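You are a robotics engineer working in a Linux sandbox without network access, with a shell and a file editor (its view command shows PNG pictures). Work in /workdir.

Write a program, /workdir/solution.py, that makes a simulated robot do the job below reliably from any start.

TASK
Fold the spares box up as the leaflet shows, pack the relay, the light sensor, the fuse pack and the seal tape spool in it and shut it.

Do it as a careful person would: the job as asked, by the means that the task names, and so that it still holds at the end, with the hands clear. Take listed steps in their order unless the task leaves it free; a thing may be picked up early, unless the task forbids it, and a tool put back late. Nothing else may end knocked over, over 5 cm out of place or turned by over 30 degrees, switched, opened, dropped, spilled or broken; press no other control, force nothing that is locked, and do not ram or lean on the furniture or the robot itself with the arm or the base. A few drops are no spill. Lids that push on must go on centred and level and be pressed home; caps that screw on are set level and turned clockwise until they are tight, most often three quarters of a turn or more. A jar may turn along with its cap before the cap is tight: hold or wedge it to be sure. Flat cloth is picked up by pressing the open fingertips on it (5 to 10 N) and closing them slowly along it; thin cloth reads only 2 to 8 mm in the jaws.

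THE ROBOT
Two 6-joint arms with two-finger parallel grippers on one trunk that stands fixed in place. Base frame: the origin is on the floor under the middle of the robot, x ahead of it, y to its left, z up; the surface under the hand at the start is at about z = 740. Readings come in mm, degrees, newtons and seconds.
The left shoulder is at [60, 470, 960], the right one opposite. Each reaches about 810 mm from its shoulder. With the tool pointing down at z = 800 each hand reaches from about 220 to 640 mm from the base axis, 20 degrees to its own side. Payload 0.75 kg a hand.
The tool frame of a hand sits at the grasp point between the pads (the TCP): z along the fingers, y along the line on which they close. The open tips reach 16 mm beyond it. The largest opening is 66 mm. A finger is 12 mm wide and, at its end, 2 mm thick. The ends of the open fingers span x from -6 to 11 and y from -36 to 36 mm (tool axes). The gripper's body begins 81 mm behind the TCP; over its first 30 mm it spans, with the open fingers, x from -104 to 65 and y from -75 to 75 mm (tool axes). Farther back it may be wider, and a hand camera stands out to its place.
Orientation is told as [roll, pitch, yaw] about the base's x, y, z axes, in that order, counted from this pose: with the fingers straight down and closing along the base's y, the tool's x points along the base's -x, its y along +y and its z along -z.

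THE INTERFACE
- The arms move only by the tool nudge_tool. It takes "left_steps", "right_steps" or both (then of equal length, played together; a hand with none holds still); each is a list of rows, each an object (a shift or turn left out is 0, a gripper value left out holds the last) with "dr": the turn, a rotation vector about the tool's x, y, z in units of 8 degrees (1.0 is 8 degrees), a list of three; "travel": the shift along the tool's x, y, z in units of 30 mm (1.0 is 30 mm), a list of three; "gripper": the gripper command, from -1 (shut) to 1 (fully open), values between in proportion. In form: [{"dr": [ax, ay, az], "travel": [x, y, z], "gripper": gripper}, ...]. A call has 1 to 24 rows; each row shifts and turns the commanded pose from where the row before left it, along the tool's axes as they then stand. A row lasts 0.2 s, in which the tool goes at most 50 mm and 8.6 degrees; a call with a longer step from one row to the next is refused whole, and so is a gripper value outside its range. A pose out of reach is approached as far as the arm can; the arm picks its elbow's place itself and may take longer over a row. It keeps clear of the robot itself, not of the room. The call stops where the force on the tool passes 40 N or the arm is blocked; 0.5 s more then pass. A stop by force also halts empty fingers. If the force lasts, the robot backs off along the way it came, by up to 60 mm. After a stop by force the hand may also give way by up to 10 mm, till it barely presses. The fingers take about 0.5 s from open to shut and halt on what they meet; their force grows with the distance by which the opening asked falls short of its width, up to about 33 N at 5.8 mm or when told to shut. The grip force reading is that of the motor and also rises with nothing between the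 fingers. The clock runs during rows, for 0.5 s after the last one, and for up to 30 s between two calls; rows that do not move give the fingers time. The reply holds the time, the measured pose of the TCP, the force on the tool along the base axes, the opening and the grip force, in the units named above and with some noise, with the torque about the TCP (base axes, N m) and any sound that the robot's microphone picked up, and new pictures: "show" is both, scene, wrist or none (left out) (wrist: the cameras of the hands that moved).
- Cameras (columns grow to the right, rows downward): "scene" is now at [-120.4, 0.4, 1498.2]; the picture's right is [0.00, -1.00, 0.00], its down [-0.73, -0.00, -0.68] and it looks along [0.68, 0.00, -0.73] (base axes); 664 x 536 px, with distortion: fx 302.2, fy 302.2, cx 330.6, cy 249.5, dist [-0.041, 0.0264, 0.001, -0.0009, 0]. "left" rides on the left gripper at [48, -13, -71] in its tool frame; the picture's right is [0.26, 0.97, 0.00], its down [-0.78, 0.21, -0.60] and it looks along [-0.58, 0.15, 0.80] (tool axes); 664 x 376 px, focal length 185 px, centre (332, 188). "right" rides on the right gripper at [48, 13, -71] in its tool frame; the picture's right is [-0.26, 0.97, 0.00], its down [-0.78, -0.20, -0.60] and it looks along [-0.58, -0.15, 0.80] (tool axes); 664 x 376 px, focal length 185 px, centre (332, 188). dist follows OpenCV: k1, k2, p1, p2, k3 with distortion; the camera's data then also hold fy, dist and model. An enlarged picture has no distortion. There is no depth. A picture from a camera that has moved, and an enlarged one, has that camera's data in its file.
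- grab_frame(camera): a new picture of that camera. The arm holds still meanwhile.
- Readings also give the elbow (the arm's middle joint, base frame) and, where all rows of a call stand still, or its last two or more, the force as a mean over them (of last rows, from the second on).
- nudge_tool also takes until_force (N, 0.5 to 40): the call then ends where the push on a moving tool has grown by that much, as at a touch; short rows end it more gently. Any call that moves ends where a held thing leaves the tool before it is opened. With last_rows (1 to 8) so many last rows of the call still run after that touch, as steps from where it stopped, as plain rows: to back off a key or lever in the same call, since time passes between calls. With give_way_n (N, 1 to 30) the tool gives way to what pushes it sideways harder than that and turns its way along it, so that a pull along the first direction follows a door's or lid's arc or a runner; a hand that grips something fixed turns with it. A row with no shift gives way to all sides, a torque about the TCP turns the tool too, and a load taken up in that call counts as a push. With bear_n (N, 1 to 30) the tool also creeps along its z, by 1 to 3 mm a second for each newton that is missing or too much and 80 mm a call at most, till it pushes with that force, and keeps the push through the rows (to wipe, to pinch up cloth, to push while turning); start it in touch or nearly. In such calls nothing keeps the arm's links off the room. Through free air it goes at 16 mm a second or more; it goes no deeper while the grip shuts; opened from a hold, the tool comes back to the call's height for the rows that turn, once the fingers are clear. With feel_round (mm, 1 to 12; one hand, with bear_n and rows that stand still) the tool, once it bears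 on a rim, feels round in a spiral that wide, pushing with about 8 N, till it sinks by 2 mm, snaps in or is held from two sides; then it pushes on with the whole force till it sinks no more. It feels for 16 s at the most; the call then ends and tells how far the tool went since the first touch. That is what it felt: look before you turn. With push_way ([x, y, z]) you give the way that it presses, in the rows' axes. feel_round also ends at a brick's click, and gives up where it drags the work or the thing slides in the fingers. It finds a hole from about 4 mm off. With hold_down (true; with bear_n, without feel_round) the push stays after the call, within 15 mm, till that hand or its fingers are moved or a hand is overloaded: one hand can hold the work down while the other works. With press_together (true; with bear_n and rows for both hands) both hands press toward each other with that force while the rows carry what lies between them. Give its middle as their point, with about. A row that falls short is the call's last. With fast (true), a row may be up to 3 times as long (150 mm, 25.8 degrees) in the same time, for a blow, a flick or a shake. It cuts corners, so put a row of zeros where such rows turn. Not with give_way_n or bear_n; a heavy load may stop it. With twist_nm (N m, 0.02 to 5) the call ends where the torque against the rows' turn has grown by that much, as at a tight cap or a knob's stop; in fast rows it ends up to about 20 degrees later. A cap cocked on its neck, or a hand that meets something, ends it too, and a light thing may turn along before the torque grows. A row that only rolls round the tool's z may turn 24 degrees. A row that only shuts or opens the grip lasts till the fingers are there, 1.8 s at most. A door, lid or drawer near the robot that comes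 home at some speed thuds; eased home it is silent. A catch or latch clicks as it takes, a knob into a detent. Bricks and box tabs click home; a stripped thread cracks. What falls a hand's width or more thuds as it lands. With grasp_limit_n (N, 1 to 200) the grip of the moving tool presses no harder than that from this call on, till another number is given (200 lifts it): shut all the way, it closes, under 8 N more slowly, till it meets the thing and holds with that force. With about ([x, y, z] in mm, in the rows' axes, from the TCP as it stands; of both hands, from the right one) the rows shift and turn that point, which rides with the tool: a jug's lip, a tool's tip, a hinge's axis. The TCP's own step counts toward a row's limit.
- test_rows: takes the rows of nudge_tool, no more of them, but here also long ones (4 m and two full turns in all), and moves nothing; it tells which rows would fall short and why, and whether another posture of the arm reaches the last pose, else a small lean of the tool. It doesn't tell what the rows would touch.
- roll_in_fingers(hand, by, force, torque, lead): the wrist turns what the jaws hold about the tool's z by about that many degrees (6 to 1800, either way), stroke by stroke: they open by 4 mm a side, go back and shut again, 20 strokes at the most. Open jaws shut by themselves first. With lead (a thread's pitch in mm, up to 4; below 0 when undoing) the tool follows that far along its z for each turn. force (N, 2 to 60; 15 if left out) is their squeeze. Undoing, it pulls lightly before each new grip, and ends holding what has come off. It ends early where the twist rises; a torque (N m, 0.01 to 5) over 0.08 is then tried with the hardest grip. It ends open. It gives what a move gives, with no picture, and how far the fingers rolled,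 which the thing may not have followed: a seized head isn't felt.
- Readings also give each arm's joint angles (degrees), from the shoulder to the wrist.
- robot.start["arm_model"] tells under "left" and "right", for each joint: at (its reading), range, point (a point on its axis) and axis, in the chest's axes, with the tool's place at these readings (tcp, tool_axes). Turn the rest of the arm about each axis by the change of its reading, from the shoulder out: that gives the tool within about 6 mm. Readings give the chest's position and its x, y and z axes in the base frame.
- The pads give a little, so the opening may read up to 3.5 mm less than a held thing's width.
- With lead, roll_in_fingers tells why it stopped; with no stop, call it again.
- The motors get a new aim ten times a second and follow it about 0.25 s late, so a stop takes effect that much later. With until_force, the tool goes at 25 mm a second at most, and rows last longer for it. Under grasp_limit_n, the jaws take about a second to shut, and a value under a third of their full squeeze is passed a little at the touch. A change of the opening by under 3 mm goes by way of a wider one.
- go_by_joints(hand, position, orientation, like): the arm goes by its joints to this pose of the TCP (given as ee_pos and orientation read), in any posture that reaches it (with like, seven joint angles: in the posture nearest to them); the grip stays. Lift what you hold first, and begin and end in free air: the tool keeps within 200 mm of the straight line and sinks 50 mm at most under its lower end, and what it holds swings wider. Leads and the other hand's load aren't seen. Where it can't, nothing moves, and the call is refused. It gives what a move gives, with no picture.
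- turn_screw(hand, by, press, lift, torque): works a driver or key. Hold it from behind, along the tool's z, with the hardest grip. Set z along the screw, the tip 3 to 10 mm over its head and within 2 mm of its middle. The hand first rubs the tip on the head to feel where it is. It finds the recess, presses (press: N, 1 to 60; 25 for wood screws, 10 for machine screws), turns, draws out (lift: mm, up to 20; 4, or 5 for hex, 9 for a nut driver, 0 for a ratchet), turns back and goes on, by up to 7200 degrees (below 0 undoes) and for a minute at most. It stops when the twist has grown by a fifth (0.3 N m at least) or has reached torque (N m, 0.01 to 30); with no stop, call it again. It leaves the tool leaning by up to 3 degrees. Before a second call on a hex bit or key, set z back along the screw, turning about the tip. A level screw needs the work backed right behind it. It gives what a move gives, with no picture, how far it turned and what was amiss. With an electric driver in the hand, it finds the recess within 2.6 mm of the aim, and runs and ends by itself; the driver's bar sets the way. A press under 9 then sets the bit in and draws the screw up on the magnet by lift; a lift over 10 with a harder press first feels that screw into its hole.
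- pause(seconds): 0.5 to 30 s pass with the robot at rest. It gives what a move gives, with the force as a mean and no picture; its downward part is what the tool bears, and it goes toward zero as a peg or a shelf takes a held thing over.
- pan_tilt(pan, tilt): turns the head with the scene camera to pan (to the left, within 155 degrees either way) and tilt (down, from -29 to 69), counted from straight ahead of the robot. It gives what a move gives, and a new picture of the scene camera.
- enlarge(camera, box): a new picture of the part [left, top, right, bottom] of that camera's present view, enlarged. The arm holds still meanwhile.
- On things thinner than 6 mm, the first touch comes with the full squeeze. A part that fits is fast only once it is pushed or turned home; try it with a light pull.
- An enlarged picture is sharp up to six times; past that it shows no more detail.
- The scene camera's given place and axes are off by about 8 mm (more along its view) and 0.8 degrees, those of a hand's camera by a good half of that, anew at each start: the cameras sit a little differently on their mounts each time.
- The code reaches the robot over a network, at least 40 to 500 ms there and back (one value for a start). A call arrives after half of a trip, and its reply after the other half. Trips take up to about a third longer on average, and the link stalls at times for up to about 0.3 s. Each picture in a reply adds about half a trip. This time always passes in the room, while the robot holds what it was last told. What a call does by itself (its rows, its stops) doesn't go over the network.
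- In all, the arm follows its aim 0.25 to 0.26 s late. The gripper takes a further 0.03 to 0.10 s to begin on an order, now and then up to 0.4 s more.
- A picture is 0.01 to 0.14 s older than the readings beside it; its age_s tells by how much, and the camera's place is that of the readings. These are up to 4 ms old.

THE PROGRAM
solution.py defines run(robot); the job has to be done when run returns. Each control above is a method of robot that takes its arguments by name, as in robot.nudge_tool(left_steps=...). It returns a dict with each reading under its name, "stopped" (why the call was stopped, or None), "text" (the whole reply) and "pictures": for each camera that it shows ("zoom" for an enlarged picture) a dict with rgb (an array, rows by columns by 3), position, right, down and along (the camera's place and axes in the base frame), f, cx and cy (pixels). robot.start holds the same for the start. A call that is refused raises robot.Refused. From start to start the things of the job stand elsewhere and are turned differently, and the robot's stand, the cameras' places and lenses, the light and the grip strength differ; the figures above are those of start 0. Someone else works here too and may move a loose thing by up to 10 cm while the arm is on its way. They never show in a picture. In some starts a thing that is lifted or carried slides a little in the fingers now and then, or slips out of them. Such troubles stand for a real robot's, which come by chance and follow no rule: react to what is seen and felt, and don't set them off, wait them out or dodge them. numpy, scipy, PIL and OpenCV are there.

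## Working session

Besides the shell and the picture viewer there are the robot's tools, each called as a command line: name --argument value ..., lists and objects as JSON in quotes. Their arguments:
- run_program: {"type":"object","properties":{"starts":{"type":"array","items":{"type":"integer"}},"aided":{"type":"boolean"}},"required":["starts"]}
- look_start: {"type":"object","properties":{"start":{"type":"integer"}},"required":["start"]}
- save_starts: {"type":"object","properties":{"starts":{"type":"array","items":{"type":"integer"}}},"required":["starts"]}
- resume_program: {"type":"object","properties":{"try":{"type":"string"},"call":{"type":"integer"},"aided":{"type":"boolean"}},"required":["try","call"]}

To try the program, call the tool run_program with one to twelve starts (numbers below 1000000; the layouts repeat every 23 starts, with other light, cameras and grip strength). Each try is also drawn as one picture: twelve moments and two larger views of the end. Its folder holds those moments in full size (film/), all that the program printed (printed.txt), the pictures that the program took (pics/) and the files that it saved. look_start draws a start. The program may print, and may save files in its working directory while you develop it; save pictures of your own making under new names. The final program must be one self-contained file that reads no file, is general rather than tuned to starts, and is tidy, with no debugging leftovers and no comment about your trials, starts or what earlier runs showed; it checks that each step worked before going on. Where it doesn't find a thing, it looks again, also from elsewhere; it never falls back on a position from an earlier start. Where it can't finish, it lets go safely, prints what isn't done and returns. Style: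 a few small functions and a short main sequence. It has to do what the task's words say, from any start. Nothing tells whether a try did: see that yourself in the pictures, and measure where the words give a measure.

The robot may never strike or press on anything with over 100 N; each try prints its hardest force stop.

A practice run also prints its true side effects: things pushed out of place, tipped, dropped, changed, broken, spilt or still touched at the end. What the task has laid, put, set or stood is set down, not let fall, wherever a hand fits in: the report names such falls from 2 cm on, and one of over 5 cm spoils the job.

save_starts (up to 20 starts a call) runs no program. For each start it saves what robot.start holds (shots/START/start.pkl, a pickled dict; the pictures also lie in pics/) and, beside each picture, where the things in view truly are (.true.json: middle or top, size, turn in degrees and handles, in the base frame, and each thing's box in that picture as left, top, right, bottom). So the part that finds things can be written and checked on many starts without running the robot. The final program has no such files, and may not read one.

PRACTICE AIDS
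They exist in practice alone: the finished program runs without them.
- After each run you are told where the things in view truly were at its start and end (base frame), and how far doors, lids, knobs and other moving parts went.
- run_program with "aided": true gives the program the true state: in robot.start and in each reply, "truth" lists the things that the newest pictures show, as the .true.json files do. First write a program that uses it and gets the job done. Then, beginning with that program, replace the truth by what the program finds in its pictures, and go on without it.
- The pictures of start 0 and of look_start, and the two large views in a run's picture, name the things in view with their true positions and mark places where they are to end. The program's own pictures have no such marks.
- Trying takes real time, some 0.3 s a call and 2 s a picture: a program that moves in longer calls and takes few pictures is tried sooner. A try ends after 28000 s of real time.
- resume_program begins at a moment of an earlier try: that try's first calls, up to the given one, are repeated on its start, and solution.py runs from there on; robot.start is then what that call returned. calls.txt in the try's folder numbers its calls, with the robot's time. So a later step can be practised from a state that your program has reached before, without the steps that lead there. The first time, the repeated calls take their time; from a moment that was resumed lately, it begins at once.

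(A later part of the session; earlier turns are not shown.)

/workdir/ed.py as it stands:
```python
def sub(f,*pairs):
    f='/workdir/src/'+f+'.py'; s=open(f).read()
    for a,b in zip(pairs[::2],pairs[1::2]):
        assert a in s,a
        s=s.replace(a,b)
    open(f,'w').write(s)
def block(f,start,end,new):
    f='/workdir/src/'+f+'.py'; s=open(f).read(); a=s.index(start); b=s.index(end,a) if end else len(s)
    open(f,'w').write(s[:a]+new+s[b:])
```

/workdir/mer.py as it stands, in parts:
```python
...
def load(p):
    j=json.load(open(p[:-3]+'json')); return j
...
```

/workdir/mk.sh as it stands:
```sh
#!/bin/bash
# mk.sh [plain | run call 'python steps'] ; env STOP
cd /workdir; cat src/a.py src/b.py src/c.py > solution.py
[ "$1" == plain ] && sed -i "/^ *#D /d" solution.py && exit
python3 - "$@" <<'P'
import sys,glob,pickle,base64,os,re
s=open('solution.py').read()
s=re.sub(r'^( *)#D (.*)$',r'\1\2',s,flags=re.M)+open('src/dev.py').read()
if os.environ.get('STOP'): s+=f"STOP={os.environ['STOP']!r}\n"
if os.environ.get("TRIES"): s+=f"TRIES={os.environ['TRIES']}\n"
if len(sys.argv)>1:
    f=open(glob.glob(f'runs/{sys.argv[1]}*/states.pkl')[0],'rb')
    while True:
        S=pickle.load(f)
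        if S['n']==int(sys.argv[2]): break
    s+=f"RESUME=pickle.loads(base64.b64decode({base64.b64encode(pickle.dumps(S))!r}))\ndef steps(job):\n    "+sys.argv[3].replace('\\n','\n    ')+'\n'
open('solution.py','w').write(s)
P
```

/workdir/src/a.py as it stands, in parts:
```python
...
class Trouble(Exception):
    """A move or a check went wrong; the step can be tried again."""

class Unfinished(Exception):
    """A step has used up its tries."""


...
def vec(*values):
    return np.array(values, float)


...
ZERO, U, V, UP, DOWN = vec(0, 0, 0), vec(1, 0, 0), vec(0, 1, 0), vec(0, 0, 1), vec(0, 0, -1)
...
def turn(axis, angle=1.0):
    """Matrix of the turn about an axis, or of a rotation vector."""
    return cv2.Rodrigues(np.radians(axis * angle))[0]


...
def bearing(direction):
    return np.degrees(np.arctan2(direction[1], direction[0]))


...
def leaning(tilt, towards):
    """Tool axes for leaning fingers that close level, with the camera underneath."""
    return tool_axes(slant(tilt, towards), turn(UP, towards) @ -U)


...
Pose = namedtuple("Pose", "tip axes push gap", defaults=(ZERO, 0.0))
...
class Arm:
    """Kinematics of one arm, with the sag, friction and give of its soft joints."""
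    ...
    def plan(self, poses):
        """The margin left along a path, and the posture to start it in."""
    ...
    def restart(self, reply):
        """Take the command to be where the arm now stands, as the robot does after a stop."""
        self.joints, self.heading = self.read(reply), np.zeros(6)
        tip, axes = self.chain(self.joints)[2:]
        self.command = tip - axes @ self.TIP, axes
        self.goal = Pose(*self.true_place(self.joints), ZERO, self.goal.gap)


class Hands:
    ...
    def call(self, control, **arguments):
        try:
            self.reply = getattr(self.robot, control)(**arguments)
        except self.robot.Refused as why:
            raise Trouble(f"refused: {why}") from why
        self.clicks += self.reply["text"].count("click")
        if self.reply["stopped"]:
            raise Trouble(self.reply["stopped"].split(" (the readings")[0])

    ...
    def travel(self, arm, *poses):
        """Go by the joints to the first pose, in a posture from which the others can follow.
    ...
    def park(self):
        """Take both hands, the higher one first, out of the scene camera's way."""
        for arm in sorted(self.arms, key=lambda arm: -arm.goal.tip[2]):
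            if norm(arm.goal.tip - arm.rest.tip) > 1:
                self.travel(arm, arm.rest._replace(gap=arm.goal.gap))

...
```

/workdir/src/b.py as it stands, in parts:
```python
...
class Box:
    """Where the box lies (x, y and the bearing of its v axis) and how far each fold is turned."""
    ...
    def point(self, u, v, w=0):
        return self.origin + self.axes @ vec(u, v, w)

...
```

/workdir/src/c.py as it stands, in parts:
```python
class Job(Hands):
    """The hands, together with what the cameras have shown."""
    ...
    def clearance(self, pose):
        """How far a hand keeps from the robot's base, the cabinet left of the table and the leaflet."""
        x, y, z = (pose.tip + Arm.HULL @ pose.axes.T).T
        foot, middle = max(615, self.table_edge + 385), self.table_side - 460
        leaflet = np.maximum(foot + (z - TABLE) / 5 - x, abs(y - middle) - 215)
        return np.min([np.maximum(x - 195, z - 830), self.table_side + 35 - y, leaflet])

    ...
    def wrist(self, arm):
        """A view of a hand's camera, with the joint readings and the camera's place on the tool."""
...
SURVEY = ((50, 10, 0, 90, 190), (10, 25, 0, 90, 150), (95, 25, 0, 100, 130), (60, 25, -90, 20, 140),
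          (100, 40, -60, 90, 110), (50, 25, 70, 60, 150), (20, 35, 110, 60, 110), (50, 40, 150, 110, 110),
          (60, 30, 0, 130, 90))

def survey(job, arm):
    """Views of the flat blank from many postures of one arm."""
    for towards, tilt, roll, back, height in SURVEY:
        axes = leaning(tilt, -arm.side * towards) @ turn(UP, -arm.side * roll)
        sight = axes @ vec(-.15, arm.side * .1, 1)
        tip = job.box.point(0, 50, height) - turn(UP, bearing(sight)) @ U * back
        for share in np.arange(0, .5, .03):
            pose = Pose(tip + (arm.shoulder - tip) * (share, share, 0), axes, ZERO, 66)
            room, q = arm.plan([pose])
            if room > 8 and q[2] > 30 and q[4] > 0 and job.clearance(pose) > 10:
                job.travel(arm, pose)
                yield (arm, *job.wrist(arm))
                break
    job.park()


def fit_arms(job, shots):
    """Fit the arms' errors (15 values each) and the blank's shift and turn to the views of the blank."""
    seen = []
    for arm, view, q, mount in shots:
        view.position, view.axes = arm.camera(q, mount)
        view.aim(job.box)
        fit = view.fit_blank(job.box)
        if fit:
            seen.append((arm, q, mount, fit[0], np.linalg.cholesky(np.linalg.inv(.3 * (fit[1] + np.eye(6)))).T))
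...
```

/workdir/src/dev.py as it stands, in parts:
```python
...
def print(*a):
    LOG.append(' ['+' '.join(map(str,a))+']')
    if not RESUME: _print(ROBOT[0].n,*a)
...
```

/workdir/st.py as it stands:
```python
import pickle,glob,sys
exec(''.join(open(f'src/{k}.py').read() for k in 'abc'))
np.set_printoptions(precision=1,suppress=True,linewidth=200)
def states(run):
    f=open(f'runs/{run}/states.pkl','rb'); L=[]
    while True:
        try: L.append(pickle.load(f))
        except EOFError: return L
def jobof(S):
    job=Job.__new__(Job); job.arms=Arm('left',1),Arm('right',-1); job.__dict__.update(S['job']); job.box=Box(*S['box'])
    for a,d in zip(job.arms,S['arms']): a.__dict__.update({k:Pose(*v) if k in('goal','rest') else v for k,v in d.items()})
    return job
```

```bash
cd /workdir && grep -i "packing" runs/074_start40/log.txt; cat runs/074_start40/printed.txt | cut -c1-300; cat ed.py
```

```text
277 packing relay: [packing the relay: the left arm does not reach] dinf [packing the relay: not yet] [packing the relay: stopped in row 10 (left hand): the held thing left the tool; the commanded pose is now the measured one] ERR[-4.1 1. 0.2] d78 [packing the relay: not yet] d12
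327 packing light sensor: ERR[-2. 0.1 0.5] d2
341 packing fuse pack: moved10 d6
356 packing seal tape spool: ERR[-3.1 0.1 0.3] d3
283 packing the relay: the left arm does not reach
290 packing the relay: not yet
299 packing the relay: stopped in row 10 (left hand): the held thing left the tool; the commanded pose is now the measured one
304 packing the relay: not yet
553 The box is folded, packed and shut.
553 calls 1085 s
def sub(f,*pairs):
    f='/workdir/src/'+f+'.py'; s=open(f).read()
    for a,b in zip(pairs[::2],pairs[1::2]):
        assert a in s,a
        s=s.replace(a,b)
    open(f,'w').write(s)
def block(f,start,end,new):
    f='/workdir/src/'+f+'.py'; s=open(f).read(); a=s.index(start); b=s.index(end,a) if end else len(s)
    open(f,'w').write(s[:a]+new+s[b:])
```

```bash
cd /workdir && python3 - <<'P'
from ed import *
sub('a','''class Unfinished(Exception):''','''class Refusal(Trouble):
    """The robot would not make a move, and stands as before."""


class Unfinished(Exception):''','''raise Trouble(f"refused: {why}") from why''','''raise Refusal(f"refused: {why}") from why''')
block('c','def survey(job, arm):','def fit_arms','''def survey_poses(job, arm):
    """The poses of SURVEY that an arm can take with ease, drawn towards its shoulder where need be."""
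    for towards, tilt, roll, back, height in SURVEY:
        axes = leaning(tilt, -arm.side * towards) @ turn(UP, -arm.side * roll)
        sight = axes @ vec(-.15, arm.side * .1, 1)
        tip = job.box.point(0, 50, height) - turn(UP, bearing(sight)) @ U * back
        for share in np.arange(0, .5, .03):
            pose = Pose(tip + (arm.shoulder - tip) * (share, share, 0), axes, ZERO, 66)
            room, q = arm.plan([pose])
            if room > 8 and 30 < q[2] < 145 and q[4] > 0 and job.clearance(pose) > 10:
                yield pose
                break


def survey(job, arm):
    """Views of the flat blank from many postures of one arm."""
    for pose in survey_poses(job, arm):
        try:
            job.travel(arm, pose)
        except Refusal:
            arm.restart(job.reply)
        else:
            yield (arm, *job.wrist(arm))
    job.park()


''')
P
sed -n 80,120p mock.py; cat mk2.sh; ./mk2.sh 2>&1 | tail -40
```

```text
    if min(k)<7: job.robot.out.append(str(k))
_cg=choose_grasp
def choose_grasp(*a):
    g=_cg(*a)
    if g[4] or g[0]<5: a[0].robot.out.append(f'{a[1].name[:4]}{g[2]},{g[4]}r{g[0]:.0f}')
    return g
_drag=drag
def drag(job,place,way):
    _drag(job,place,way); job.robot.out.append(f'drag{place[:2]}{way[:2]}')
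    for k,v in LAY.items():
        if norm(vec(*v)[:2]-place[:2])<1: LAY[k]=(v[0]+way[0],v[1]+way[1],v[2])
import builtins; out=print
for N in eval(sys.argv[1]):
    LAY=pickle.load(open('lay.pkl','rb'))[N]; E0,E1=EDGES[N]
    if SIDE: LAY={k:(v[0],v[1]+SIDE-E1,v[2]) for k,v in LAY.items()}; E1=SIDE
    if FLIP: LAY={k:(v[0],2*(E1-460)-v[1],180-v[2]) for k,v in LAY.items()}
    f=Fake(); builtins.print=lambda *a:0
    run(f); out(N,E1,' '.join(dict.fromkeys(f.out)))
#!/bin/bash
cd /workdir; python3 mock.py "range(10)" > /tmp/m1 & python3 mock.py "range(10,20)" > /tmp/m2; wait; cat /tmp/m1 /tmp/m2 | cut -c1-420
0 424 
1 468 
2 474 
3 467 ligh25,0r0
4 475 
5 424 
6 366 
7 422 
8 470 
9 470 
hash 19010277.212
10 466 
11 468 [8, 6] ligh20,16r5
12 468 
13 474 
14 468 
15 466 
16 468 
17 520 fuse25,16r10
18 421 [9, 6]
19 414 
hash 18977942.873
```

```bash
cd /workdir && cat > sv.py <<'P'
from st import *
LAYS=pickle.load(open('lay.pkl','rb')); EDGES=pickle.load(open('edges.pkl','rb'))
for N in range(20):
  job=Job.__new__(Job); job.arms=Arm('left',1),Arm('right',-1); x,y,a=LAYS[N]['spares box']; job.box=Box((x,y,a+90)); job.table_edge,job.table_side=EDGES[N]
  o=f'{N} {job.box.place} '
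  for arm in job.arms:
    o+=' |'
    for towards, tilt, roll, back, height in SURVEY:
        axes = leaning(tilt, -arm.side * towards) @ turn(UP, -arm.side * roll)
        sight = axes @ vec(-.15, arm.side * .1, 1)
        tip = job.box.point(0, 50, height) - turn(UP, bearing(sight)) @ U * back
        for share in np.arange(0, .5, .03):
            pose = Pose(tip + (arm.shoulder - tip) * (share, share, 0), axes, ZERO, 66)
            room, q = arm.plan([pose])
            if room > 8 and q[2] > 30 and q[4] > 0 and job.clearance(pose) > 10:
                o+=f' {q[2]:.0f}'+(f'@{share:.2f}' if share else ''); break
        else: o+=' -'
  print(o)
P
python3 sv.py
```

```text
0 [ 466.  -14. -106.]  | 50 50 69 54 65 68 112@0.24 - 101 | 87 91 92 88 86 99 125@0.18 - 123
1 [460. -54. -67.]  | 31@0.03 30@0.03 48 38@0.03 41 46 113@0.30 92 88 | 89 96 90 89 - 101 131@0.21 155@0.30 123
2 [ 457.   67. -104.]  | 78 81 88 80 82 91 118@0.18 - 118 | 68 69 81 70 76 82 115@0.21 - 111
3 [408. -30.  97.]  | 86 86 98 89 94 98 114@0.12 - 124 | 76 74 91 80 88 89 110@0.15 - 117
4 [ 431.  -57. -127.]  | 48 39 74 54 72 66 104@0.21 103 101 | 103 106 109 104 - 113 122@0.06 - 137
5 [423.  49. -97.]  | 79 79 91 81 87 91 113@0.15 - 119 | 79 79 91 82 87 91 113@0.15 - 119
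6 [ 439. -125. -114.]  | 38@0.09 44@0.12 42 36@0.06 41 37@0.03 104@0.30 98@0.09 79 | 112 119 111 112 142@0.42 122 133@0.06 146 142
7 [415. -57. -73.]  | 33 41@0.03 64 41 61 57 105@0.24 - 95 | 100 104 103 100 - 110 127@0.12 - 133
8 [ 437.   13. -126.]  | 73 71 88 76 85 86 112@0.18 - 115 | 87 88 98 90 93 99 115@0.12 - 125
9 [ 469.   86. -121.]  | 85 88 92 86 86 97 122@0.18 - 122 | 60 60 76 63 72 76 115@0.24 - 107
10 [433. -15. -58.]  | 50 50 68 54 63 68 116@0.27 - 101 | 85 89 90 85 83 97 127@0.21 - 121
11 [ 414.    5. -107.]  | 69 66 87 74 84 83 110@0.18 - 113 | 92 93 102 95 - 103 115@0.09 - -
12 [407.  50. -72.]  | 78 79 90 81 86 91 117@0.18 - 118 | 77 77 89 80 85 90 116@0.18 - 118
13 [ 413.   71. -112.]  | 89 88 100 92 96 100 112@0.09 - - | 76 73 91 80 89 89 110@0.15 - 117
14 [441.  60. -82.]  | 76 78 86 77 80 89 120@0.21 - 116 | 70 71 82 72 77 83 117@0.21 - 112
15 [408. -40. -62.]  | 46 41 69 51 66 65 109@0.24 - 100 | 95 99 100 96 - 106 123@0.12 - 130
16 [ 453.   89. -102.]  | 84 87 92 85 86 96 122@0.18 - 122 | 62 61 77 65 73 77 116@0.24 - 107
17 [448.  21. -69.]  | 61 63 74 63 68 76 117@0.24 - 106 | 76 80 83 77 77 89 125@0.24 - 115
18 [ 378. -135.  124.]  | 59 49 85 67 85 75 97@0.15 109 108 | 109 109 118 112 - 119 120 - -
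19 [421.  35. -97.]  | 75 74 89 78 85 88 114@0.18 - 116 | 83 83 94 85 90 95 116@0.15 - 122
```

```bash
cd /workdir && python3 - <<'P'
from ed import *
sub('c','30 < q[2] < 145','30 < q[2] < 160')
P
./mk.sh
```

```text
(no output)
```

run_program --starts '[64,87,72,95,80,69,70,71,76,77,78,79]' --aided true

```text
start 64: the program ran to its end; ended at 1047 s after 520 calls; force stops 0; side effects: none; picture: runs/082_start64/film.png
truly, at the start (base frame, mm): spares box middle [378.0, -135.0, 741.0], turned 34.0 degrees; relay middle [360.0, 236.0, 750.0], turned 7.0 degrees; spares box inside top [377.0, -134.0, 743.0], turned 34.0 degrees; light sensor middle [615.0, 314.0, 749.0], turned 77.0 degrees; fuse pack middle [635.0, -327.0, 749.0], turned 28.0 degrees; seal tape spool middle [370.0, -454.0, 748.0], turned 42.0 degrees; spares box left front ear middle [341.0, -278.0, 741.0], turned to -0.0 degrees (shut 90.0, open 0.0); spares box inner wall middle [462.0, -259.0, 741.0], turned to -0.0 degrees (shut 90.0, open 0.0); spares box wall top middle [447.0, -237.0, 741.0], turned to -0.0 degrees (shut 90.0, open 0.0); spares box front wall middle [432.0, -214.0, 741.0], turned to -0.0 degrees (shut 90.0, open 0.0); spares box left side middle [286.0, -197.0, 741.0], turned to 0.0 degrees (shut 90.0, open 0.0); spares box right front ear middle [524.0, -154.0, 741.0], turned to -0.0 degrees (shut 90.0, open 0.0); spares box lid flap middle [225.0, 90.0, 741.0], turned to 0.0 degrees (shut 90.0, open 0.0); spares box lid middle [274.0, 19.0, 741.0], turned to -0.0 degrees (shut 90.0, open 0.0); spares box right lid wing middle [355.0, 78.0, 741.0], turned to 0.0 degrees (shut 90.0, open 0.0); spares box right side middle [470.0, -73.0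, 741.0], turned to -0.0 degrees (shut 90.0, open 0.0)
truly, at the end (base frame, mm): spares box middle [421.0, -11.0, 741.0], turned -9.0 degrees; relay middle [414.0, -23.0, 753.0], turned 73.0 degrees; spares box inside top [421.0, -9.0, 743.0], turned -9.0 degrees; light sensor middle [374.0, -14.0, 752.0], turned 82.0 degrees; fuse pack middle [458.0, -39.0, 752.0], turned 81.0 degrees; seal tape spool middle [417.0, 26.0, 751.0], turned 64.0 degrees; spares box wall top middle [410.0, -78.0, 789.0], turned to 92.7 degrees (shut 90.0, open 0.0); spares box left front ear middle [353.0, -69.0, 766.0], turned to 89.6 degrees (shut 90.0, open 0.0); spares box front wall middle [409.0, -82.0, 766.0], turned to 89.4 degrees (shut 90.0, open 0.0); spares box left back ear middle [373.0, 66.0, 766.0], turned to 91.3 degrees (shut 90.0, open 0.0); spares box lid flap middle [411.0, -70.0, 770.0], turned to 87.2 degrees (shut 90.0, open 0.0); spares box inner wall middle [410.0, -75.0, 766.0], turned to 86.5 degrees (shut 90.0, open 0.0); spares box back wall middle [433.0, 61.0, 766.0], turned to 87.5 degrees (shut 90.0, open 0.0); spares box lid middle [422.0, -4.0, 790.0], turned to 92.4 degrees (shut 90.0, open 0.0); spares box left lid wing middle [342.0, 6.0, 772.0], turned to 95.0 degrees (shut 90.0, open 0.0); spares box left side middle [335.0, 3.0, 766.0], turned to 89.7 degrees (shut 90.0, open 0.0)
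truly, parts that move: spares box left front ear turns from 90 (shut) to 0 (open) degrees: -0 at the start, -72.8 to 164.1 on the way, 89.6 at the end; spares box inner wall turns from 90 (shut) to 0 (open) degrees: -0 at the start, -0 to 109.9 on the way, 86.5 at the end; spares box wall top turns from 90 (shut) to 0 (open) degrees: -0 at the start, -0 to 97.4 on the way, 92.7 at the end; spares box front wall turns from 90 (shut) to 0 (open) degrees: -0 at the start, -0 to 91.3 on the way, 89.4 at the end; spares box left side turns from 90 (shut) to 0 (open) degrees: 0 at the start, 0 to 160.2 on the way, 89.7 at the end; spares box right front ear turns from 90 (shut) to 0 (open) degrees: -0 at the start, -55.1 to 163.4 on the way, 89.6 at the end; spares box lid flap turns from 90 (shut) to 0 (open) degrees: 0 at the start, -0.1 to 136.1 on the way, 87.2 at the end; spares box lid turns from 90 (shut) to 0 (open) degrees: -0 at the start, -1.1 to 92.8 on the way, 92.4 at the end
267 locking the front wall: not yet
520 The box is folded, packed and shut.
520 calls 1041 s

start 87: the program ran to its end; ended at 1025 s after 496 calls; force stops 0; side effects: none; picture: runs/082_start87/film.png
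truly, at the start (base frame, mm): spares box middle [378.0, -135.0, 741.0], turned 34.0 degrees; relay middle [360.0, 236.0, 750.0], turned 7.0 degrees; spares box inside top [377.0, -134.0, 743.0], turned 34.0 degrees; light sensor middle [615.0, 314.0, 749.0], turned 77.0 degrees; fuse pack middle [635.0, -327.0, 749.0], turned 28.0 degrees; seal tape spool middle [370.0, -454.0, 748.0], turned 42.0 degrees; spares box right lid wing middle [355.0, 78.0, 741.0], turned to 0.0 degrees (shut 90.0, open 0.0); spares box lid middle [274.0, 19.0, 741.0], turned to -0.0 degrees (shut 90.0, open 0.0); spares box lid flap middle [225.0, 90.0, 741.0], turned to 0.0 degrees (shut 90.0, open 0.0); spares box right back ear middle [416.0, 6.0, 741.0], turned to 0.0 degrees (shut 90.0, open 0.0); spares box back wall middle [324.0, -56.0, 741.0], turned to -0.0 degrees (shut 90.0, open 0.0); spares box left front ear middle [341.0, -278.0, 741.0], turned to -0.0 degrees (shut 90.0, open 0.0); spares box front wall middle [432.0, -214.0, 741.0], turned to -0.0 degrees (shut 90.0, open 0.0); spares box wall top middle [447.0, -237.0, 741.0], turned to -0.0 degrees (shut 90.0, open 0.0); spares box inner wall middle [462.0, -259.0, 741.0], turned to -0.0 degrees (shut 90.0, open 0.0); spares box left side middle [286.0, -197.0, 741.0], turned to 0.0 degrees (shut 90.0, open 0.0)
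truly, at the end (base frame, mm): spares box middle [419.0, -10.0, 741.0], turned -10.0 degrees; relay middle [417.0, -14.0, 753.0], turned 72.0 degrees; spares box inside top [419.0, -9.0, 743.0], turned -10.0 degrees; light sensor middle [374.0, -12.0, 752.0], turned 80.0 degrees; fuse pack middle [456.0, -35.0, 752.0], turned 81.0 degrees; seal tape spool middle [419.0, 36.0, 751.0], turned 64.0 degrees; spares box wall top middle [407.0, -78.0, 790.0], turned to 89.2 degrees (shut 90.0, open 0.0); spares box left front ear middle [351.0, -68.0, 766.0], turned to 89.6 degrees (shut 90.0, open 0.0); spares box front wall middle [406.0, -81.0, 766.0], turned to 89.4 degrees (shut 90.0, open 0.0); spares box left back ear middle [372.0, 67.0, 766.0], turned to 91.4 degrees (shut 90.0, open 0.0); spares box lid flap middle [408.0, -70.0, 770.0], turned to 87.4 degrees (shut 90.0, open 0.0); spares box inner wall middle [408.0, -74.0, 766.0], turned to 90.0 degrees (shut 90.0, open 0.0); spares box back wall middle [432.0, 61.0, 766.0], turned to 87.5 degrees (shut 90.0, open 0.0); spares box lid middle [420.0, -3.0, 790.0], turned to 92.2 degrees (shut 90.0, open 0.0); spares box left lid wing middle [341.0, 8.0, 772.0], turned to 95.7 degrees (shut 90.0, open 0.0); spares box left side middle [334.0, 5.0, 766.0], turned to 89.8 degrees (shut 90.0, open 0.0)
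truly, parts that move: spares box right lid wing turns from 90 (shut) to 0 (open) degrees: 0 at the start, 0 to 172 on the way, 102.6 at the end; spares box lid turns from 90 (shut) to 0 (open) degrees: -0 at the start, -2.4 to 94.1 on the way, 92.2 at the end; spares box lid flap turns from 90 (shut) to 0 (open) degrees: 0 at the start, 0 to 137.7 on the way, 87.4 at the end; spares box right back ear turns from 90 (shut) to 0 (open) degrees: 0 at the start, -59 to 164 on the way, 95.8 at the end; spares box back wall turns from 90 (shut) to 0 (open) degrees: -0 at the start, -1.1 to 90.7 on the way, 87.5 at the end; spares box left front ear turns from 90 (shut) to 0 (open) degrees: -0 at the start, -71.6 to 163.8 on the way, 89.6 at the end; spares box front wall turns from 90 (shut) to 0 (open) degrees: -0 at the start, -0 to 91.3 on the way, 89.4 at the end; spares box wall top turns from 90 (shut) to 0 (open) degrees: -0 at the start, -0 to 97.3 on the way, 89.2 at the end
496 The box is folded, packed and shut.
496 calls 1019 s

start 72: the program ran to its end; ended at 1018 s after 529 calls; force stops 0; side effects: none; picture: runs/082_start72/film.png
truly, at the start (base frame, mm): spares box middle [408.0, -30.0, 741.0], turned 7.0 degrees; relay middle [418.0, 323.0, 750.0], turned -177.0 degrees; spares box inside top [408.0, -28.0, 743.0], turned 7.0 degrees; light sensor middle [662.0, 258.0, 749.0], turned 22.0 degrees; fuse pack middle [433.0, -308.0, 749.0], turned 10.0 degrees; seal tape spool middle [562.0, -346.0, 748.0], turned 73.0 degrees; spares box left front ear middle [311.0, -141.0, 741.0], turned to -0.0 degrees (shut 90.0, open 0.0); spares box left lid wing middle [284.0, 145.0, 741.0], turned to 0.0 degrees (shut 90.0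, open 0.0); spares box lid middle [384.0, 155.0, 741.0], turned to 0.0 degrees (shut 90.0, open 0.0); spares box front wall middle [421.0, -125.0, 741.0], turned to -0.0 degrees (shut 90.0, open 0.0); spares box wall top middle [424.0, -152.0, 741.0], turned to -0.0 degrees (shut 90.0, open 0.0); spares box back wall middle [396.0, 65.0, 741.0], turned to -0.0 degrees (shut 90.0, open 0.0); spares box left back ear middle [286.0, 50.0, 741.0], turned to 0.0 degrees (shut 90.0, open 0.0); spares box left side middle [298.0, -44.0, 741.0], turned to 0.0 degrees (shut 90.0, open 0.0); spares box inner wall middle [428.0, -179.0, 741.0], turned to 0.0 degrees (shut 90.0, open 0.0); spares box lid flap middle [373.0, 240.0, 741.0], turned to 0.0 degrees (shut 90.0, open 0.0)
truly, at the end (base frame, mm): spares box middle [417.0, -10.0, 741.0], turned -11.0 degrees; spares box inside top [417.0, -9.0, 743.0], turned -11.0 degrees; light sensor middle [369.0, -24.0, 752.0], turned -100.0 degrees; spares box wall top middle [404.0, -78.0, 789.0], turned to 91.0 degrees (shut 90.0, open 0.0); spares box left front ear middle [348.0, -67.0, 766.0], turned to 89.6 degrees (shut 90.0, open 0.0); spares box front wall middle [403.0, -81.0, 766.0], turned to 89.4 degrees (shut 90.0, open 0.0); spares box lid flap middle [405.0, -70.0, 770.0], turned to 87.2 degrees (shut 90.0, open 0.0); spares box inner wall middle [405.0, -74.0, 766.0], turned to 88.2 degrees (shut 90.0, open 0.0); spares box left back ear middle [371.0, 67.0, 766.0], turned to 91.6 degrees (shut 90.0, open 0.0); spares box back wall middle [430.0, 61.0, 766.0], turned to 87.6 degrees (shut 90.0, open 0.0); spares box lid middle [418.0, -4.0, 790.0], turned to 92.4 degrees (shut 90.0, open 0.0); spares box left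 lid wing middle [339.0, 8.0, 772.0], turned to 97.5 degrees (shut 90.0, open 0.0); spares box left side middle [332.0, 6.0, 766.0], turned to 89.8 degrees (shut 90.0, open 0.0); spares box right lid wing middle [494.0, -21.0, 772.0], turned to 102.5 degrees (shut 90.0, open 0.0); spares box right side middle [502.0, -27.0, 766.0], turned to 89.7 degrees (shut 90.0, open 0.0)
truly, parts that move: spares box left front ear turns from 90 (shut) to 0 (open) degrees: -0 at the start, -62.6 to 162.2 on the way, 89.6 at the end; spares box left lid wing turns from 90 (shut) to 0 (open) degrees: 0 at the start, 0 to 163.8 on the way, 97.5 at the end; spares box lid turns from 90 (shut) to 0 (open) degrees: 0 at the start, -1.2 to 92.6 on the way, 92.4 at the end; spares box front wall turns from 90 (shut) to 0 (open) degrees: -0 at the start, -0 to 91.3 on the way, 89.4 at the end; spares box wall top turns from 90 (shut) to 0 (open) degrees: -0 at the start, -0 to 97.5 on the way, 91 at the end; spares box back wall turns from 90 (shut) to 0 (open) degrees: -0 at the start, -0.7 to 90.7 on the way, 87.6 at the end; spares box left back ear turns from 90 (shut) to 0 (open) degrees: 0 at the start, -66.5 to 162.2 on the way, 91.6 at the end; spares box left side turns from 90 (shut) to 0 (open) degrees: 0 at the start, 0 to 157.1 on the way, 89.8 at the end
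270 locking the front wall: not yet
529 The box is folded, packed and shut.
529 calls 1011 s

start 95: the program ran to its end; ended at 1103 s after 507 calls; force stops 0; side effects: none; picture: runs/082_start95/film.png
truly, at the start (base frame, mm): spares box middle [408.0, -30.0, 741.0], turned 7.0 degrees; relay middle [418.0, 323.0, 750.0], turned -177.0 degrees; spares box inside top [408.0, -28.0, 743.0], turned 7.0 degrees; light sensor middle [662.0, 258.0, 749.0], turned 22.0 degrees; fuse pack middle [433.0, -308.0, 749.0], turned 10.0 degrees; seal tape spool middle [562.0, -346.0, 748.0], turned 73.0 degrees; spares box left lid wing middle [284.0, 145.0, 741.0], turned to 0.0 degrees (shut 90.0, open 0.0); spares box lid middle [384.0, 155.0, 741.0], turned to 0.0 degrees (shut 90.0, open 0.0); spares box back wall middle [396.0, 65.0, 741.0], turned to -0.0 degrees (shut 90.0, open 0.0); spares box left back ear middle [286.0, 50.0, 741.0], turned to 0.0 degrees (shut 90.0, open 0.0); spares box lid flap middle [373.0, 240.0, 741.0], turned to 0.0 degrees (shut 90.0, open 0.0); spares box right lid wing middle [483.0, 171.0, 741.0], turned to 0.0 degrees (shut 90.0, open 0.0); spares box left side middle [298.0, -44.0, 741.0], turned to 0.0 degrees (shut 90.0, open 0.0); spares box right back ear middle [505.0, 79.0, 741.0], turned to 0.0 degrees (shut 90.0, open 0.0); spares box left front ear middle [311.0, -141.0, 741.0], turned to -0.0 degrees (shut 90.0, open 0.0); spares box wall top middle [424.0, -152.0, 741.0], turned to -0.0 degrees (shut 90.0, open 0.0)
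truly, at the end (base frame, mm): spares box middle [411.0, -10.0, 741.0], turned -9.0 degrees; spares box inside top [412.0, -9.0, 743.0], turned -9.0 degrees; light sensor middle [367.0, -24.0, 752.0], turned -98.0 degrees; spares box wall top middle [401.0, -78.0, 790.0], turned to 89.6 degrees (shut 90.0, open 0.0); spares box left front ear middle [344.0, -69.0, 766.0], turned to 89.6 degrees (shut 90.0, open 0.0); spares box front wall middle [400.0, -81.0, 766.0], turned to 89.4 degrees (shut 90.0, open 0.0); spares box lid flap middle [402.0, -70.0, 772.0], turned to 87.8 degrees (shut 90.0, open 0.0); spares box inner wall middle [401.0, -74.0, 766.0], turned to 89.6 degrees (shut 90.0, open 0.0); spares box left back ear middle [363.0, 66.0, 766.0], turned to 90.4 degrees (shut 90.0, open 0.0); spares box back wall middle [423.0, 61.0, 766.0], turned to 87.4 degrees (shut 90.0, open 0.0); spares box lid middle [412.0, -3.0, 790.0], turned to 91.7 degrees (shut 90.0, open 0.0); spares box left lid wing middle [334.0, 6.0, 773.0], turned to 99.1 degrees (shut 90.0, open 0.0); spares box left side middle [326.0, 3.0, 766.0], turned to 89.8 degrees (shut 90.0, open 0.0); spares box right lid wing middle [489.0, -19.0, 773.0], turned to 102.8 degrees (shut 90.0, open 0.0); spares box right side middle [497.0, -24.0, 766.0], turned to 89.9 degrees (shut 90.0, open 0.0)
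truly, parts that move: spares box left lid wing turns from 90 (shut) to 0 (open) degrees: 0 at the start, 0 to 166.2 on the way, 99.1 at the end; spares box lid turns from 90 (shut) to 0 (open) degrees: 0 at the start, -3.5 to 92.3 on the way, 91.7 at the end; spares box back wall turns from 90 (shut) to 0 (open) degrees: -0 at the start, -1.1 to 90.7 on the way, 87.4 at the end; spares box left back ear turns from 90 (shut) to 0 (open) degrees: 0 at the start, -64.9 to 166.2 on the way, 90.4 at the end; spares box lid flap turns from 90 (shut) to 0 (open) degrees: 0 at the start, 0 to 138.3 on the way, 87.8 at the end; spares box right lid wing turns from 90 (shut) to 0 (open) degrees: 0 at the start, 0 to 172 on the way, 102.8 at the end; spares box left side turns from 90 (shut) to 0 (open) degrees: 0 at the start, 0 to 156.5 on the way, 89.8 at the end; spares box right back ear turns from 90 (shut) to 0 (open) degrees: 0 at the start, -59.2 to 165.7 on the way, 96.6 at the end
507 The box is folded, packed and shut.
507 calls 1097 s

start 80: the program ran to its end; ended at 1013 s after 497 calls; force stops 0; side effects: none; picture: runs/082_start80/film.png
truly, at the start (base frame, mm): spares box middle [414.0, 5.0, 741.0], turned 163.0 degrees; relay middle [508.0, 255.0, 750.0], turned 112.0 degrees; spares box inside top [414.0, 3.0, 743.0], turned 163.0 degrees; light sensor middle [640.0, 257.0, 749.0], turned -124.0 degrees; fuse pack middle [353.0, -353.0, 749.0], turned -75.0 degrees; seal tape spool middle [621.0, -285.0, 748.0], turned 146.0 degrees; spares box right front ear middle [336.0, 130.0, 741.0], turned to -0.0 degrees (shut 90.0, open 0.0); spares box right side middle [308.0, 36.0, 741.0], turned to 0.0 degrees (shut 90.0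, open 0.0); spares box right lid wing middle [264.0, -148.0, 741.0], turned to 0.0 degrees (shut 90.0, open 0.0); spares box lid middle [361.0, -174.0, 741.0], turned to -0.0 degrees (shut 90.0, open 0.0); spares box front wall middle [442.0, 96.0, 741.0], turned to -0.0 degrees (shut 90.0, open 0.0); spares box wall top middle [449.0, 123.0, 741.0], turned to -0.0 degrees (shut 90.0, open 0.0); spares box inner wall middle [457.0, 148.0, 741.0], turned to 0.0 degrees (shut 90.0, open 0.0); spares box lid flap middle [336.0, -256.0, 741.0], turned to 0.0 degrees (shut 90.0, open 0.0); spares box back wall middle [387.0, -87.0, 741.0], turned to -0.0 degrees (shut 90.0, open 0.0); spares box right back ear middle [281.0, -55.0, 741.0], turned to 0.0 degrees (shut 90.0, open 0.0)
truly, at the end (base frame, mm): spares box middle [417.0, 9.0, 741.0], turned -169.0 degrees; spares box inside top [418.0, 8.0, 743.0], turned -169.0 degrees; light sensor middle [456.0, 27.0, 752.0], turned -82.0 degrees; fuse pack middle [376.0, 13.0, 752.0], turned -79.0 degrees; seal tape spool middle [428.0, -23.0, 751.0], turned -118.0 degrees; spares box wall top middle [405.0, 77.0, 789.0], turned to 92.4 degrees (shut 90.0, open 0.0); spares box right front ear middle [348.0, 66.0, 766.0], turned to 89.6 degrees (shut 90.0, open 0.0); spares box front wall middle [404.0, 80.0, 766.0], turned to 89.4 degrees (shut 90.0, open 0.0); spares box right back ear middle [371.0, -68.0, 766.0], turned to 92.2 degrees (shut 90.0, open 0.0); spares box lid flap middle [406.0, 69.0, 769.0], turned to 86.8 degrees (shut 90.0, open 0.0); spares box inner wall middle [405.0, 73.0, 766.0], turned to 86.8 degrees (shut 90.0, open 0.0); spares box back wall middle [431.0, -62.0, 766.0], turned to 87.7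 degrees (shut 90.0, open 0.0); spares box lid middle [418.0, 3.0, 789.0], turned to 92.9 degrees (shut 90.0, open 0.0); spares box right lid wing middle [340.0, -9.0, 771.0], turned to 97.8 degrees (shut 90.0, open 0.0); spares box right side middle [332.0, -7.0, 766.0], turned to 89.8 degrees (shut 90.0, open 0.0); spares box left back ear middle [488.0, -46.0, 766.0], turned to 92.3 degrees (shut 90.0, open 0.0)
truly, parts that move: spares box right front ear turns from 90 (shut) to 0 (open) degrees: -0 at the start, -73 to 167.7 on the way, 89.6 at the end; spares box right side turns from 90 (shut) to 0 (open) degrees: 0 at the start, 0 to 160.2 on the way, 89.8 at the end; spares box right lid wing turns from 90 (shut) to 0 (open) degrees: 0 at the start, 0 to 164.7 on the way, 97.8 at the end; spares box lid turns from 90 (shut) to 0 (open) degrees: -0 at the start, -2.4 to 93.4 on the way, 92.9 at the end; spares box front wall turns from 90 (shut) to 0 (open) degrees: -0 at the start, -0 to 91.3 on the way, 89.4 at the end; spares box wall top turns from 90 (shut) to 0 (open) degrees: -0 at the start, -0 to 97.2 on the way, 92.4 at the end; spares box inner wall turns from 90 (shut) to 0 (open) degrees: 0 at the start, 0 to 109.3 on the way, 86.8 at the end; spares box lid flap turns from 90 (shut) to 0 (open) degrees: 0 at the start, 0 to 139.4 on the way, 86.8 at the end
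497 The box is folded, packed and shut.
497 calls 1008 s

start 69: the program ran to its end; ended at 940 s after 513 calls; force stops 0; side effects: none; picture: runs/082_start69/film.png
truly, at the start (base frame, mm): spares box middle [466.0, -14.0, 741.0], turned 164.0 degrees; relay middle [506.0, 218.0, 750.0], turned 64.0 degrees; spares box inside top [465.0, -15.0, 743.0], turned 164.0 degrees; light sensor middle [516.0, 350.0, 749.0], turned -75.0 degrees; fuse pack middle [489.0, -383.0, 749.0], turned 138.0 degrees; seal tape spool middle [345.0, -340.0, 748.0], turned 47.0 degrees; spares box right front ear middle [386.0, 110.0, 741.0], turned to -0.0 degrees (shut 90.0, open 0.0); spares box wall top middle [499.0, 105.0, 741.0], turned to -0.0 degrees (shut 90.0, open 0.0); spares box front wall middle [492.0, 79.0, 741.0], turned to -0.0 degrees (shut 90.0, open 0.0); spares box inner wall middle [506.0, 131.0, 741.0], turned to 0.0 degrees (shut 90.0, open 0.0); spares box right side middle [359.0, 16.0, 741.0], turned to 0.0 degrees (shut 90.0, open 0.0); spares box right back ear middle [333.0, -75.0, 741.0], turned to 0.0 degrees (shut 90.0, open 0.0); spares box left front ear middle [598.0, 50.0, 741.0], turned to -0.0 degrees (shut 90.0, open 0.0); spares box right lid wing middle [318.0, -169.0, 741.0], turned to 0.0 degrees (shut 90.0, open 0.0); spares box back wall middle [440.0, -106.0, 741.0], turned to -0.0 degrees (shut 90.0, open 0.0); spares box left side middle [572.0, -44.0, 741.0], turned to 0.0 degrees (shut 90.0, open 0.0)
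truly, at the end (base frame, mm): spares box middle [415.0, 17.0, 741.0], turned -173.0 degrees; spares box inside top [416.0, 15.0, 743.0], turned -173.0 degrees; light sensor middle [457.0, 31.0, 752.0], turned -85.0 degrees; fuse pack middle [371.0, 24.0, 752.0], turned 96.0 degrees; spares box wall top middle [408.0, 85.0, 789.0], turned to 93.4 degrees (shut 90.0, open 0.0); spares box front wall middle [407.0, 88.0, 766.0], turned to 89.4 degrees (shut 90.0, open 0.0); spares box inner wall middle [408.0, 81.0, 765.0], turned to 85.7 degrees (shut 90.0, open 0.0); spares box lid flap middle [409.0, 77.0, 768.0], turned to 86.4 degrees (shut 90.0, open 0.0); spares box right back ear middle [364.0, -57.0, 766.0], turned to 91.6 degrees (shut 90.0, open 0.0); spares box back wall middle [424.0, -55.0, 766.0], turned to 87.6 degrees (shut 90.0, open 0.0); spares box lid middle [416.0, 10.0, 788.0], turned to 93.3 degrees (shut 90.0, open 0.0); spares box right lid wing middle [337.0, 4.0, 770.0], turned to 97.6 degrees (shut 90.0, open 0.0); spares box right side middle [329.0, 7.0, 766.0], turned to 89.8 degrees (shut 90.0, open 0.0); spares box left back ear middle [482.0, -44.0, 766.0], turned to 91.2 degrees (shut 90.0, open 0.0); spares box left lid wing middle [494.0, 21.0, 771.0], turned to 102.6 degrees (shut 90.0, open 0.0); spares box left side middle [501.0, 27.0, 766.0], turned to 89.9 degrees (shut 90.0, open 0.0)
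truly, parts that move: spares box right front ear turns from 90 (shut) to 0 (open) degrees: -0 at the start, -73.3 to 167 on the way, 89.6 at the end; spares box wall top turns from 90 (shut) to 0 (open) degrees: -0 at the start, -0 to 97.4 on the way, 93.4 at the end; spares box front wall turns from 90 (shut) to 0 (open) degrees: -0 at the start, -0 to 91.3 on the way, 89.4 at the end; spares box inner wall turns from 90 (shut) to 0 (open) degrees: 0 at the start, 0 to 108.8 on the way, 85.7 at the end; spares box right side turns from 90 (shut) to 0 (open) degrees: 0 at the start, 0 to 160.1 on the way, 89.8 at the end; spares box right back ear turns from 90 (shut) to 0 (open) degrees: 0 at the start, -76.1 to 166.6 on the way, 91.6 at the end; spares box left front ear turns from 90 (shut) to 0 (open) degrees: -0 at the start, -62.5 to 166.4 on the way, 89.6 at the end; spares box right lid wing turns from 90 (shut) to 0 (open) degrees: 0 at the start, 0 to 164.2 on the way, 97.6 at the end
319 packing the seal tape spool: the jaws have missed it
325 packing the seal tape spool: not yet
513 The box is folded, packed and shut.
513 calls 935 s

start 70: the program ran to its end; ended at 982 s after 522 calls; force stops 0; side effects: none; picture: runs/082_start70/film.png
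truly, at the start (base frame, mm): spares box middle [460.0, -54.0, 741.0], turned -157.0 degrees; relay middle [669.0, 371.0, 750.0], turned 37.0 degrees; spares box inside top [460.0, -55.0, 743.0], turned -157.0 degrees; light sensor middle [434.0, 329.0, 749.0], turned -173.0 degrees; fuse pack middle [682.0, -374.0, 749.0], turned 170.0 degrees; seal tape spool middle [372.0, -359.0, 748.0], turned -41.0 degrees; spares box right front ear middle [320.0, -7.0, 741.0], turned to -0.0 degrees (shut 90.0, open 0.0); spares box right side middle [358.0, -97.0, 741.0], turned to 0.0 degrees (shut 90.0, open 0.0); spares box inner wall middle [402.0, 85.0, 741.0], turned to 0.0 degrees (shut 90.0, open 0.0); spares box wall top middle [412.0, 60.0, 741.0], turned to -0.0 degrees (shut 90.0, open 0.0); spares box front wall middle [423.0, 34.0, 741.0], turned to -0.0 degrees (shut 90.0, open 0.0); spares box right back ear middle [395.0, -184.0, 741.0], turned to 0.0 degrees (shut 90.0, open 0.0); spares box back wall middle [497.0, -142.0, 741.0], turned to -0.0 degrees (shut 90.0, open 0.0); spares box right lid wing middle [441.0, -267.0, 741.0], turned to 0.0 degrees (shut 90.0, open 0.0); spares box left front ear middle [524.0, 79.0, 741.0], turned to -0.0 degrees (shut 90.0, open 0.0); spares box lid middle [532.0, -226.0, 741.0], turned to -0.0 degrees (shut 90.0, open 0.0)
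truly, at the end (base frame, mm): spares box middle [417.0, 18.0, 741.0], turned -171.0 degrees; relay middle [421.0, 34.0, 753.0], turned -70.0 degrees; spares box inside top [417.0, 16.0, 743.0], turned -171.0 degrees; light sensor middle [457.0, 33.0, 752.0], turned -81.0 degrees; seal tape spool middle [425.0, -14.0, 751.0], turned -2.0 degrees; spares box wall top middle [406.0, 85.0, 789.0], turned to 93.2 degrees (shut 90.0, open 0.0); spares box right front ear middle [350.0, 76.0, 766.0], turned to 89.6 degrees (shut 90.0, open 0.0); spares box front wall middle [406.0, 89.0, 766.0], turned to 89.4 degrees (shut 90.0, open 0.0); spares box lid flap middle [408.0, 77.0, 770.0], turned to 87.1 degrees (shut 90.0, open 0.0); spares box inner wall middle [407.0, 82.0, 765.0], turned to 85.9 degrees (shut 90.0, open 0.0); spares box right back ear middle [369.0, -59.0, 766.0], turned to 91.0 degrees (shut 90.0, open 0.0); spares box back wall middle [429.0, -54.0, 766.0], turned to 87.5 degrees (shut 90.0, open 0.0); spares box lid middle [418.0, 11.0, 789.0], turned to 92.5 degrees (shut 90.0, open 0.0); spares box right lid wing middle [339.0, 1.0, 771.0], turned to 95.5 degrees (shut 90.0, open 0.0); spares box right side middle [332.0, 4.0, 766.0], turned to 89.8 degrees (shut 90.0, open 0.0); spares box left back ear middle [486.0, -40.0, 765.0], turned to 90.6 degrees (shut 90.0, open 0.0)
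truly, parts that move: spares box right front ear turns from 90 (shut) to 0 (open) degrees: -0 at the start, -72.6 to 161.7 on the way, 89.6 at the end; spares box right side turns from 90 (shut) to 0 (open) degrees: 0 at the start, 0 to 159.6 on the way, 89.8 at the end; spares box inner wall turns from 90 (shut) to 0 (open) degrees: 0 at the start, 0 to 110 on the way, 85.9 at the end; spares box wall top turns from 90 (shut) to 0 (open) degrees: -0 at the start, -0 to 95.7 on the way, 93.2 at the end; spares box front wall turns from 90 (shut) to 0 (open) degrees: -0 at the start, -0 to 91.2 on the way, 89.4 at the end; spares box right back ear turns from 90 (shut) to 0 (open) degrees: 0 at the start, -74.6 to 166.7 on the way, 91 at the end; spares box back wall turns from 90 (shut) to 0 (open) degrees: -0 at the start, -1.1 to 90.6 on the way, 87.5 at the end; spares box right lid wing turns from 90 (shut) to 0 (open) degrees: 0 at the start, 0 to 162.2 on the way, 95.5 at the end
296 packing the light sensor: the jaws have missed it
301 packing the light sensor: not yet
522 The box is folded, packed and shut.
522 calls 977 s

start 71: the program ran to its end; ended at 1112 s after 511 calls; force stops 0; side effects: none; picture: runs/082_start71/film.png
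truly, at the start (base frame, mm): spares box middle [457.0, 67.0, 741.0], turned 166.0 degrees; relay middle [401.0, 311.0, 750.0], turned -75.0 degrees; spares box inside top [457.0, 66.0, 743.0], turned 166.0 degrees; light sensor middle [487.0, 387.0, 749.0], turned 1.0 degrees; fuse pack middle [388.0, -372.0, 749.0], turned -128.0 degrees; seal tape spool middle [557.0, -294.0, 748.0], turned -43.0 degrees; spares box right lid wing middle [314.0, -92.0, 741.0], turned to 0.0 degrees (shut 90.0, open 0.0); spares box lid middle [412.0, -113.0, 741.0], turned to -0.0 degrees (shut 90.0, open 0.0); spares box lid flap middle [391.0, -197.0, 741.0], turned to 0.0 degrees (shut 90.0, open 0.0); spares box right front ear middle [374.0, 189.0, 741.0], turned to -0.0 degrees (shut 90.0, open 0.0); spares box right back ear middle [327.0, 2.0, 741.0], turned to 0.0 degrees (shut 90.0, open 0.0); spares box back wall middle [434.0, -26.0, 741.0], turned to -0.0 degrees (shut 90.0, open 0.0); spares box right side middle [350.0, 94.0, 741.0], turned to 0.0 degrees (shut 90.0, open 0.0); spares box front wall middle [480.0, 160.0, 741.0], turned to -0.0 degrees (shut 90.0, open 0.0); spares box wall top middle [487.0, 187.0, 741.0], turned to -0.0 degrees (shut 90.0, open 0.0); spares box inner wall middle [494.0, 213.0, 741.0], turned to 0.0 degrees (shut 90.0, open 0.0)
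truly, at the end (base frame, mm): spares box middle [411.0, 7.0, 741.0], turned -171.0 degrees; spares box inside top [411.0, 5.0, 743.0], turned -171.0 degrees; light sensor middle [448.0, 32.0, 752.0], turned 95.0 degrees; spares box wall top middle [400.0, 74.0, 790.0], turned to 89.4 degrees (shut 90.0, open 0.0); spares box right front ear middle [343.0, 65.0, 766.0], turned to 89.6 degrees (shut 90.0, open 0.0); spares box front wall middle [399.0, 78.0, 766.0], turned to 89.4 degrees (shut 90.0, open 0.0); spares box lid flap middle [401.0, 66.0, 772.0], turned to 87.8 degrees (shut 90.0, open 0.0); spares box right back ear middle [363.0, -70.0, 766.0], turned to 89.4 degrees (shut 90.0, open 0.0); spares box inner wall middle [400.0, 71.0, 766.0], turned to 89.7 degrees (shut 90.0, open 0.0); spares box back wall middle [422.0, -65.0, 766.0], turned to 87.3 degrees (shut 90.0, open 0.0); spares box lid middle [412.0, 0.0, 791.0], turned to 91.7 degrees (shut 90.0, open 0.0); spares box right lid wing middle [332.0, -10.0, 773.0], turned to 96.6 degrees (shut 90.0, open 0.0); spares box right side middle [325.0, -7.0, 766.0], turned to 89.8 degrees (shut 90.0, open 0.0); spares box left back ear middle [480.0, -51.0, 765.0], turned to 89.4 degrees (shut 90.0, open 0.0); spares box left lid wing middle [488.0, 15.0, 773.0], turned to 102.6 degrees (shut 90.0, open 0.0); spares box left side middle [496.0, 20.0, 766.0], turned to 90.1 degrees (shut 90.0, open 0.0)
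truly, parts that move: spares box right lid wing turns from 90 (shut) to 0 (open) degrees: 0 at the start, 0 to 162.3 on the way, 96.6 at the end; spares box lid turns from 90 (shut) to 0 (open) degrees: -0 at the start, -2.2 to 92.3 on the way, 91.7 at the end; spares box lid flap turns from 90 (shut) to 0 (open) degrees: 0 at the start, 0 to 139.7 on the way, 87.8 at the end; spares box right front ear turns from 90 (shut) to 0 (open) degrees: -0 at the start, -72.8 to 163.4 on the way, 89.6 at the end; spares box right back ear turns from 90 (shut) to 0 (open) degrees: 0 at the start, -76.5 to 165.7 on the way, 89.4 at the end; spares box back wall turns from 90 (shut) to 0 (open) degrees: -0 at the start, -1.4 to 90.6 on the way, 87.3 at the end; spares box right side turns from 90 (shut) to 0 (open) degrees: 0 at the start, 0 to 160.2 on the way, 89.8 at the end; spares box front wall turns from 90 (shut) to 0 (open) degrees: -0 at the start, -0 to 91.3 on the way, 89.4 at the end
319 packing the seal tape spool: the jaws have missed it
325 packing the seal tape spool: not yet
511 The box is folded, packed and shut.
511 calls 1105 s

start 76: the program ran to its end; ended at 1074 s after 511 calls; force stops 0; side effects: none; picture: runs/082_start76/film.png
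truly, at the start (base frame, mm): spares box middle [415.0, -57.0, 741.0], turned -163.0 degrees; relay middle [479.0, 344.0, 750.0], turned -91.0 degrees; spares box inside top [415.0, -59.0, 743.0], turned -163.0 degrees; light sensor middle [326.0, 323.0, 749.0], turned -82.0 degrees; fuse pack middle [364.0, -365.0, 749.0], turned 154.0 degrees; seal tape spool middle [501.0, -415.0, 748.0], turned -161.0 degrees; spares box inner wall middle [371.0, 86.0, 741.0], turned to 0.0 degrees (shut 90.0, open 0.0); spares box wall top middle [379.0, 61.0, 741.0], turned to -0.0 degrees (shut 90.0, open 0.0); spares box front wall middle [387.0, 34.0, 741.0], turned to -0.0 degrees (shut 90.0, open 0.0); spares box right front ear middle [281.0, 4.0, 741.0], turned to -0.0 degrees (shut 90.0, open 0.0); spares box right lid wing middle [375.0, -267.0, 741.0], turned to 0.0 degrees (shut 90.0, open 0.0); spares box lid middle [470.0, -235.0, 741.0], turned to -0.0 degrees (shut 90.0, open 0.0); spares box left front ear middle [492.0, 68.0, 741.0], turned to -0.0 degrees (shut 90.0, open 0.0); spares box lid flap middle [495.0, -317.0, 741.0], turned to 0.0 degrees (shut 90.0, open 0.0); spares box right back ear middle [337.0, -181.0, 741.0], turned to 0.0 degrees (shut 90.0, open 0.0); spares box back wall middle [443.0, -149.0, 741.0], turned to -0.0 degrees (shut 90.0, open 0.0)
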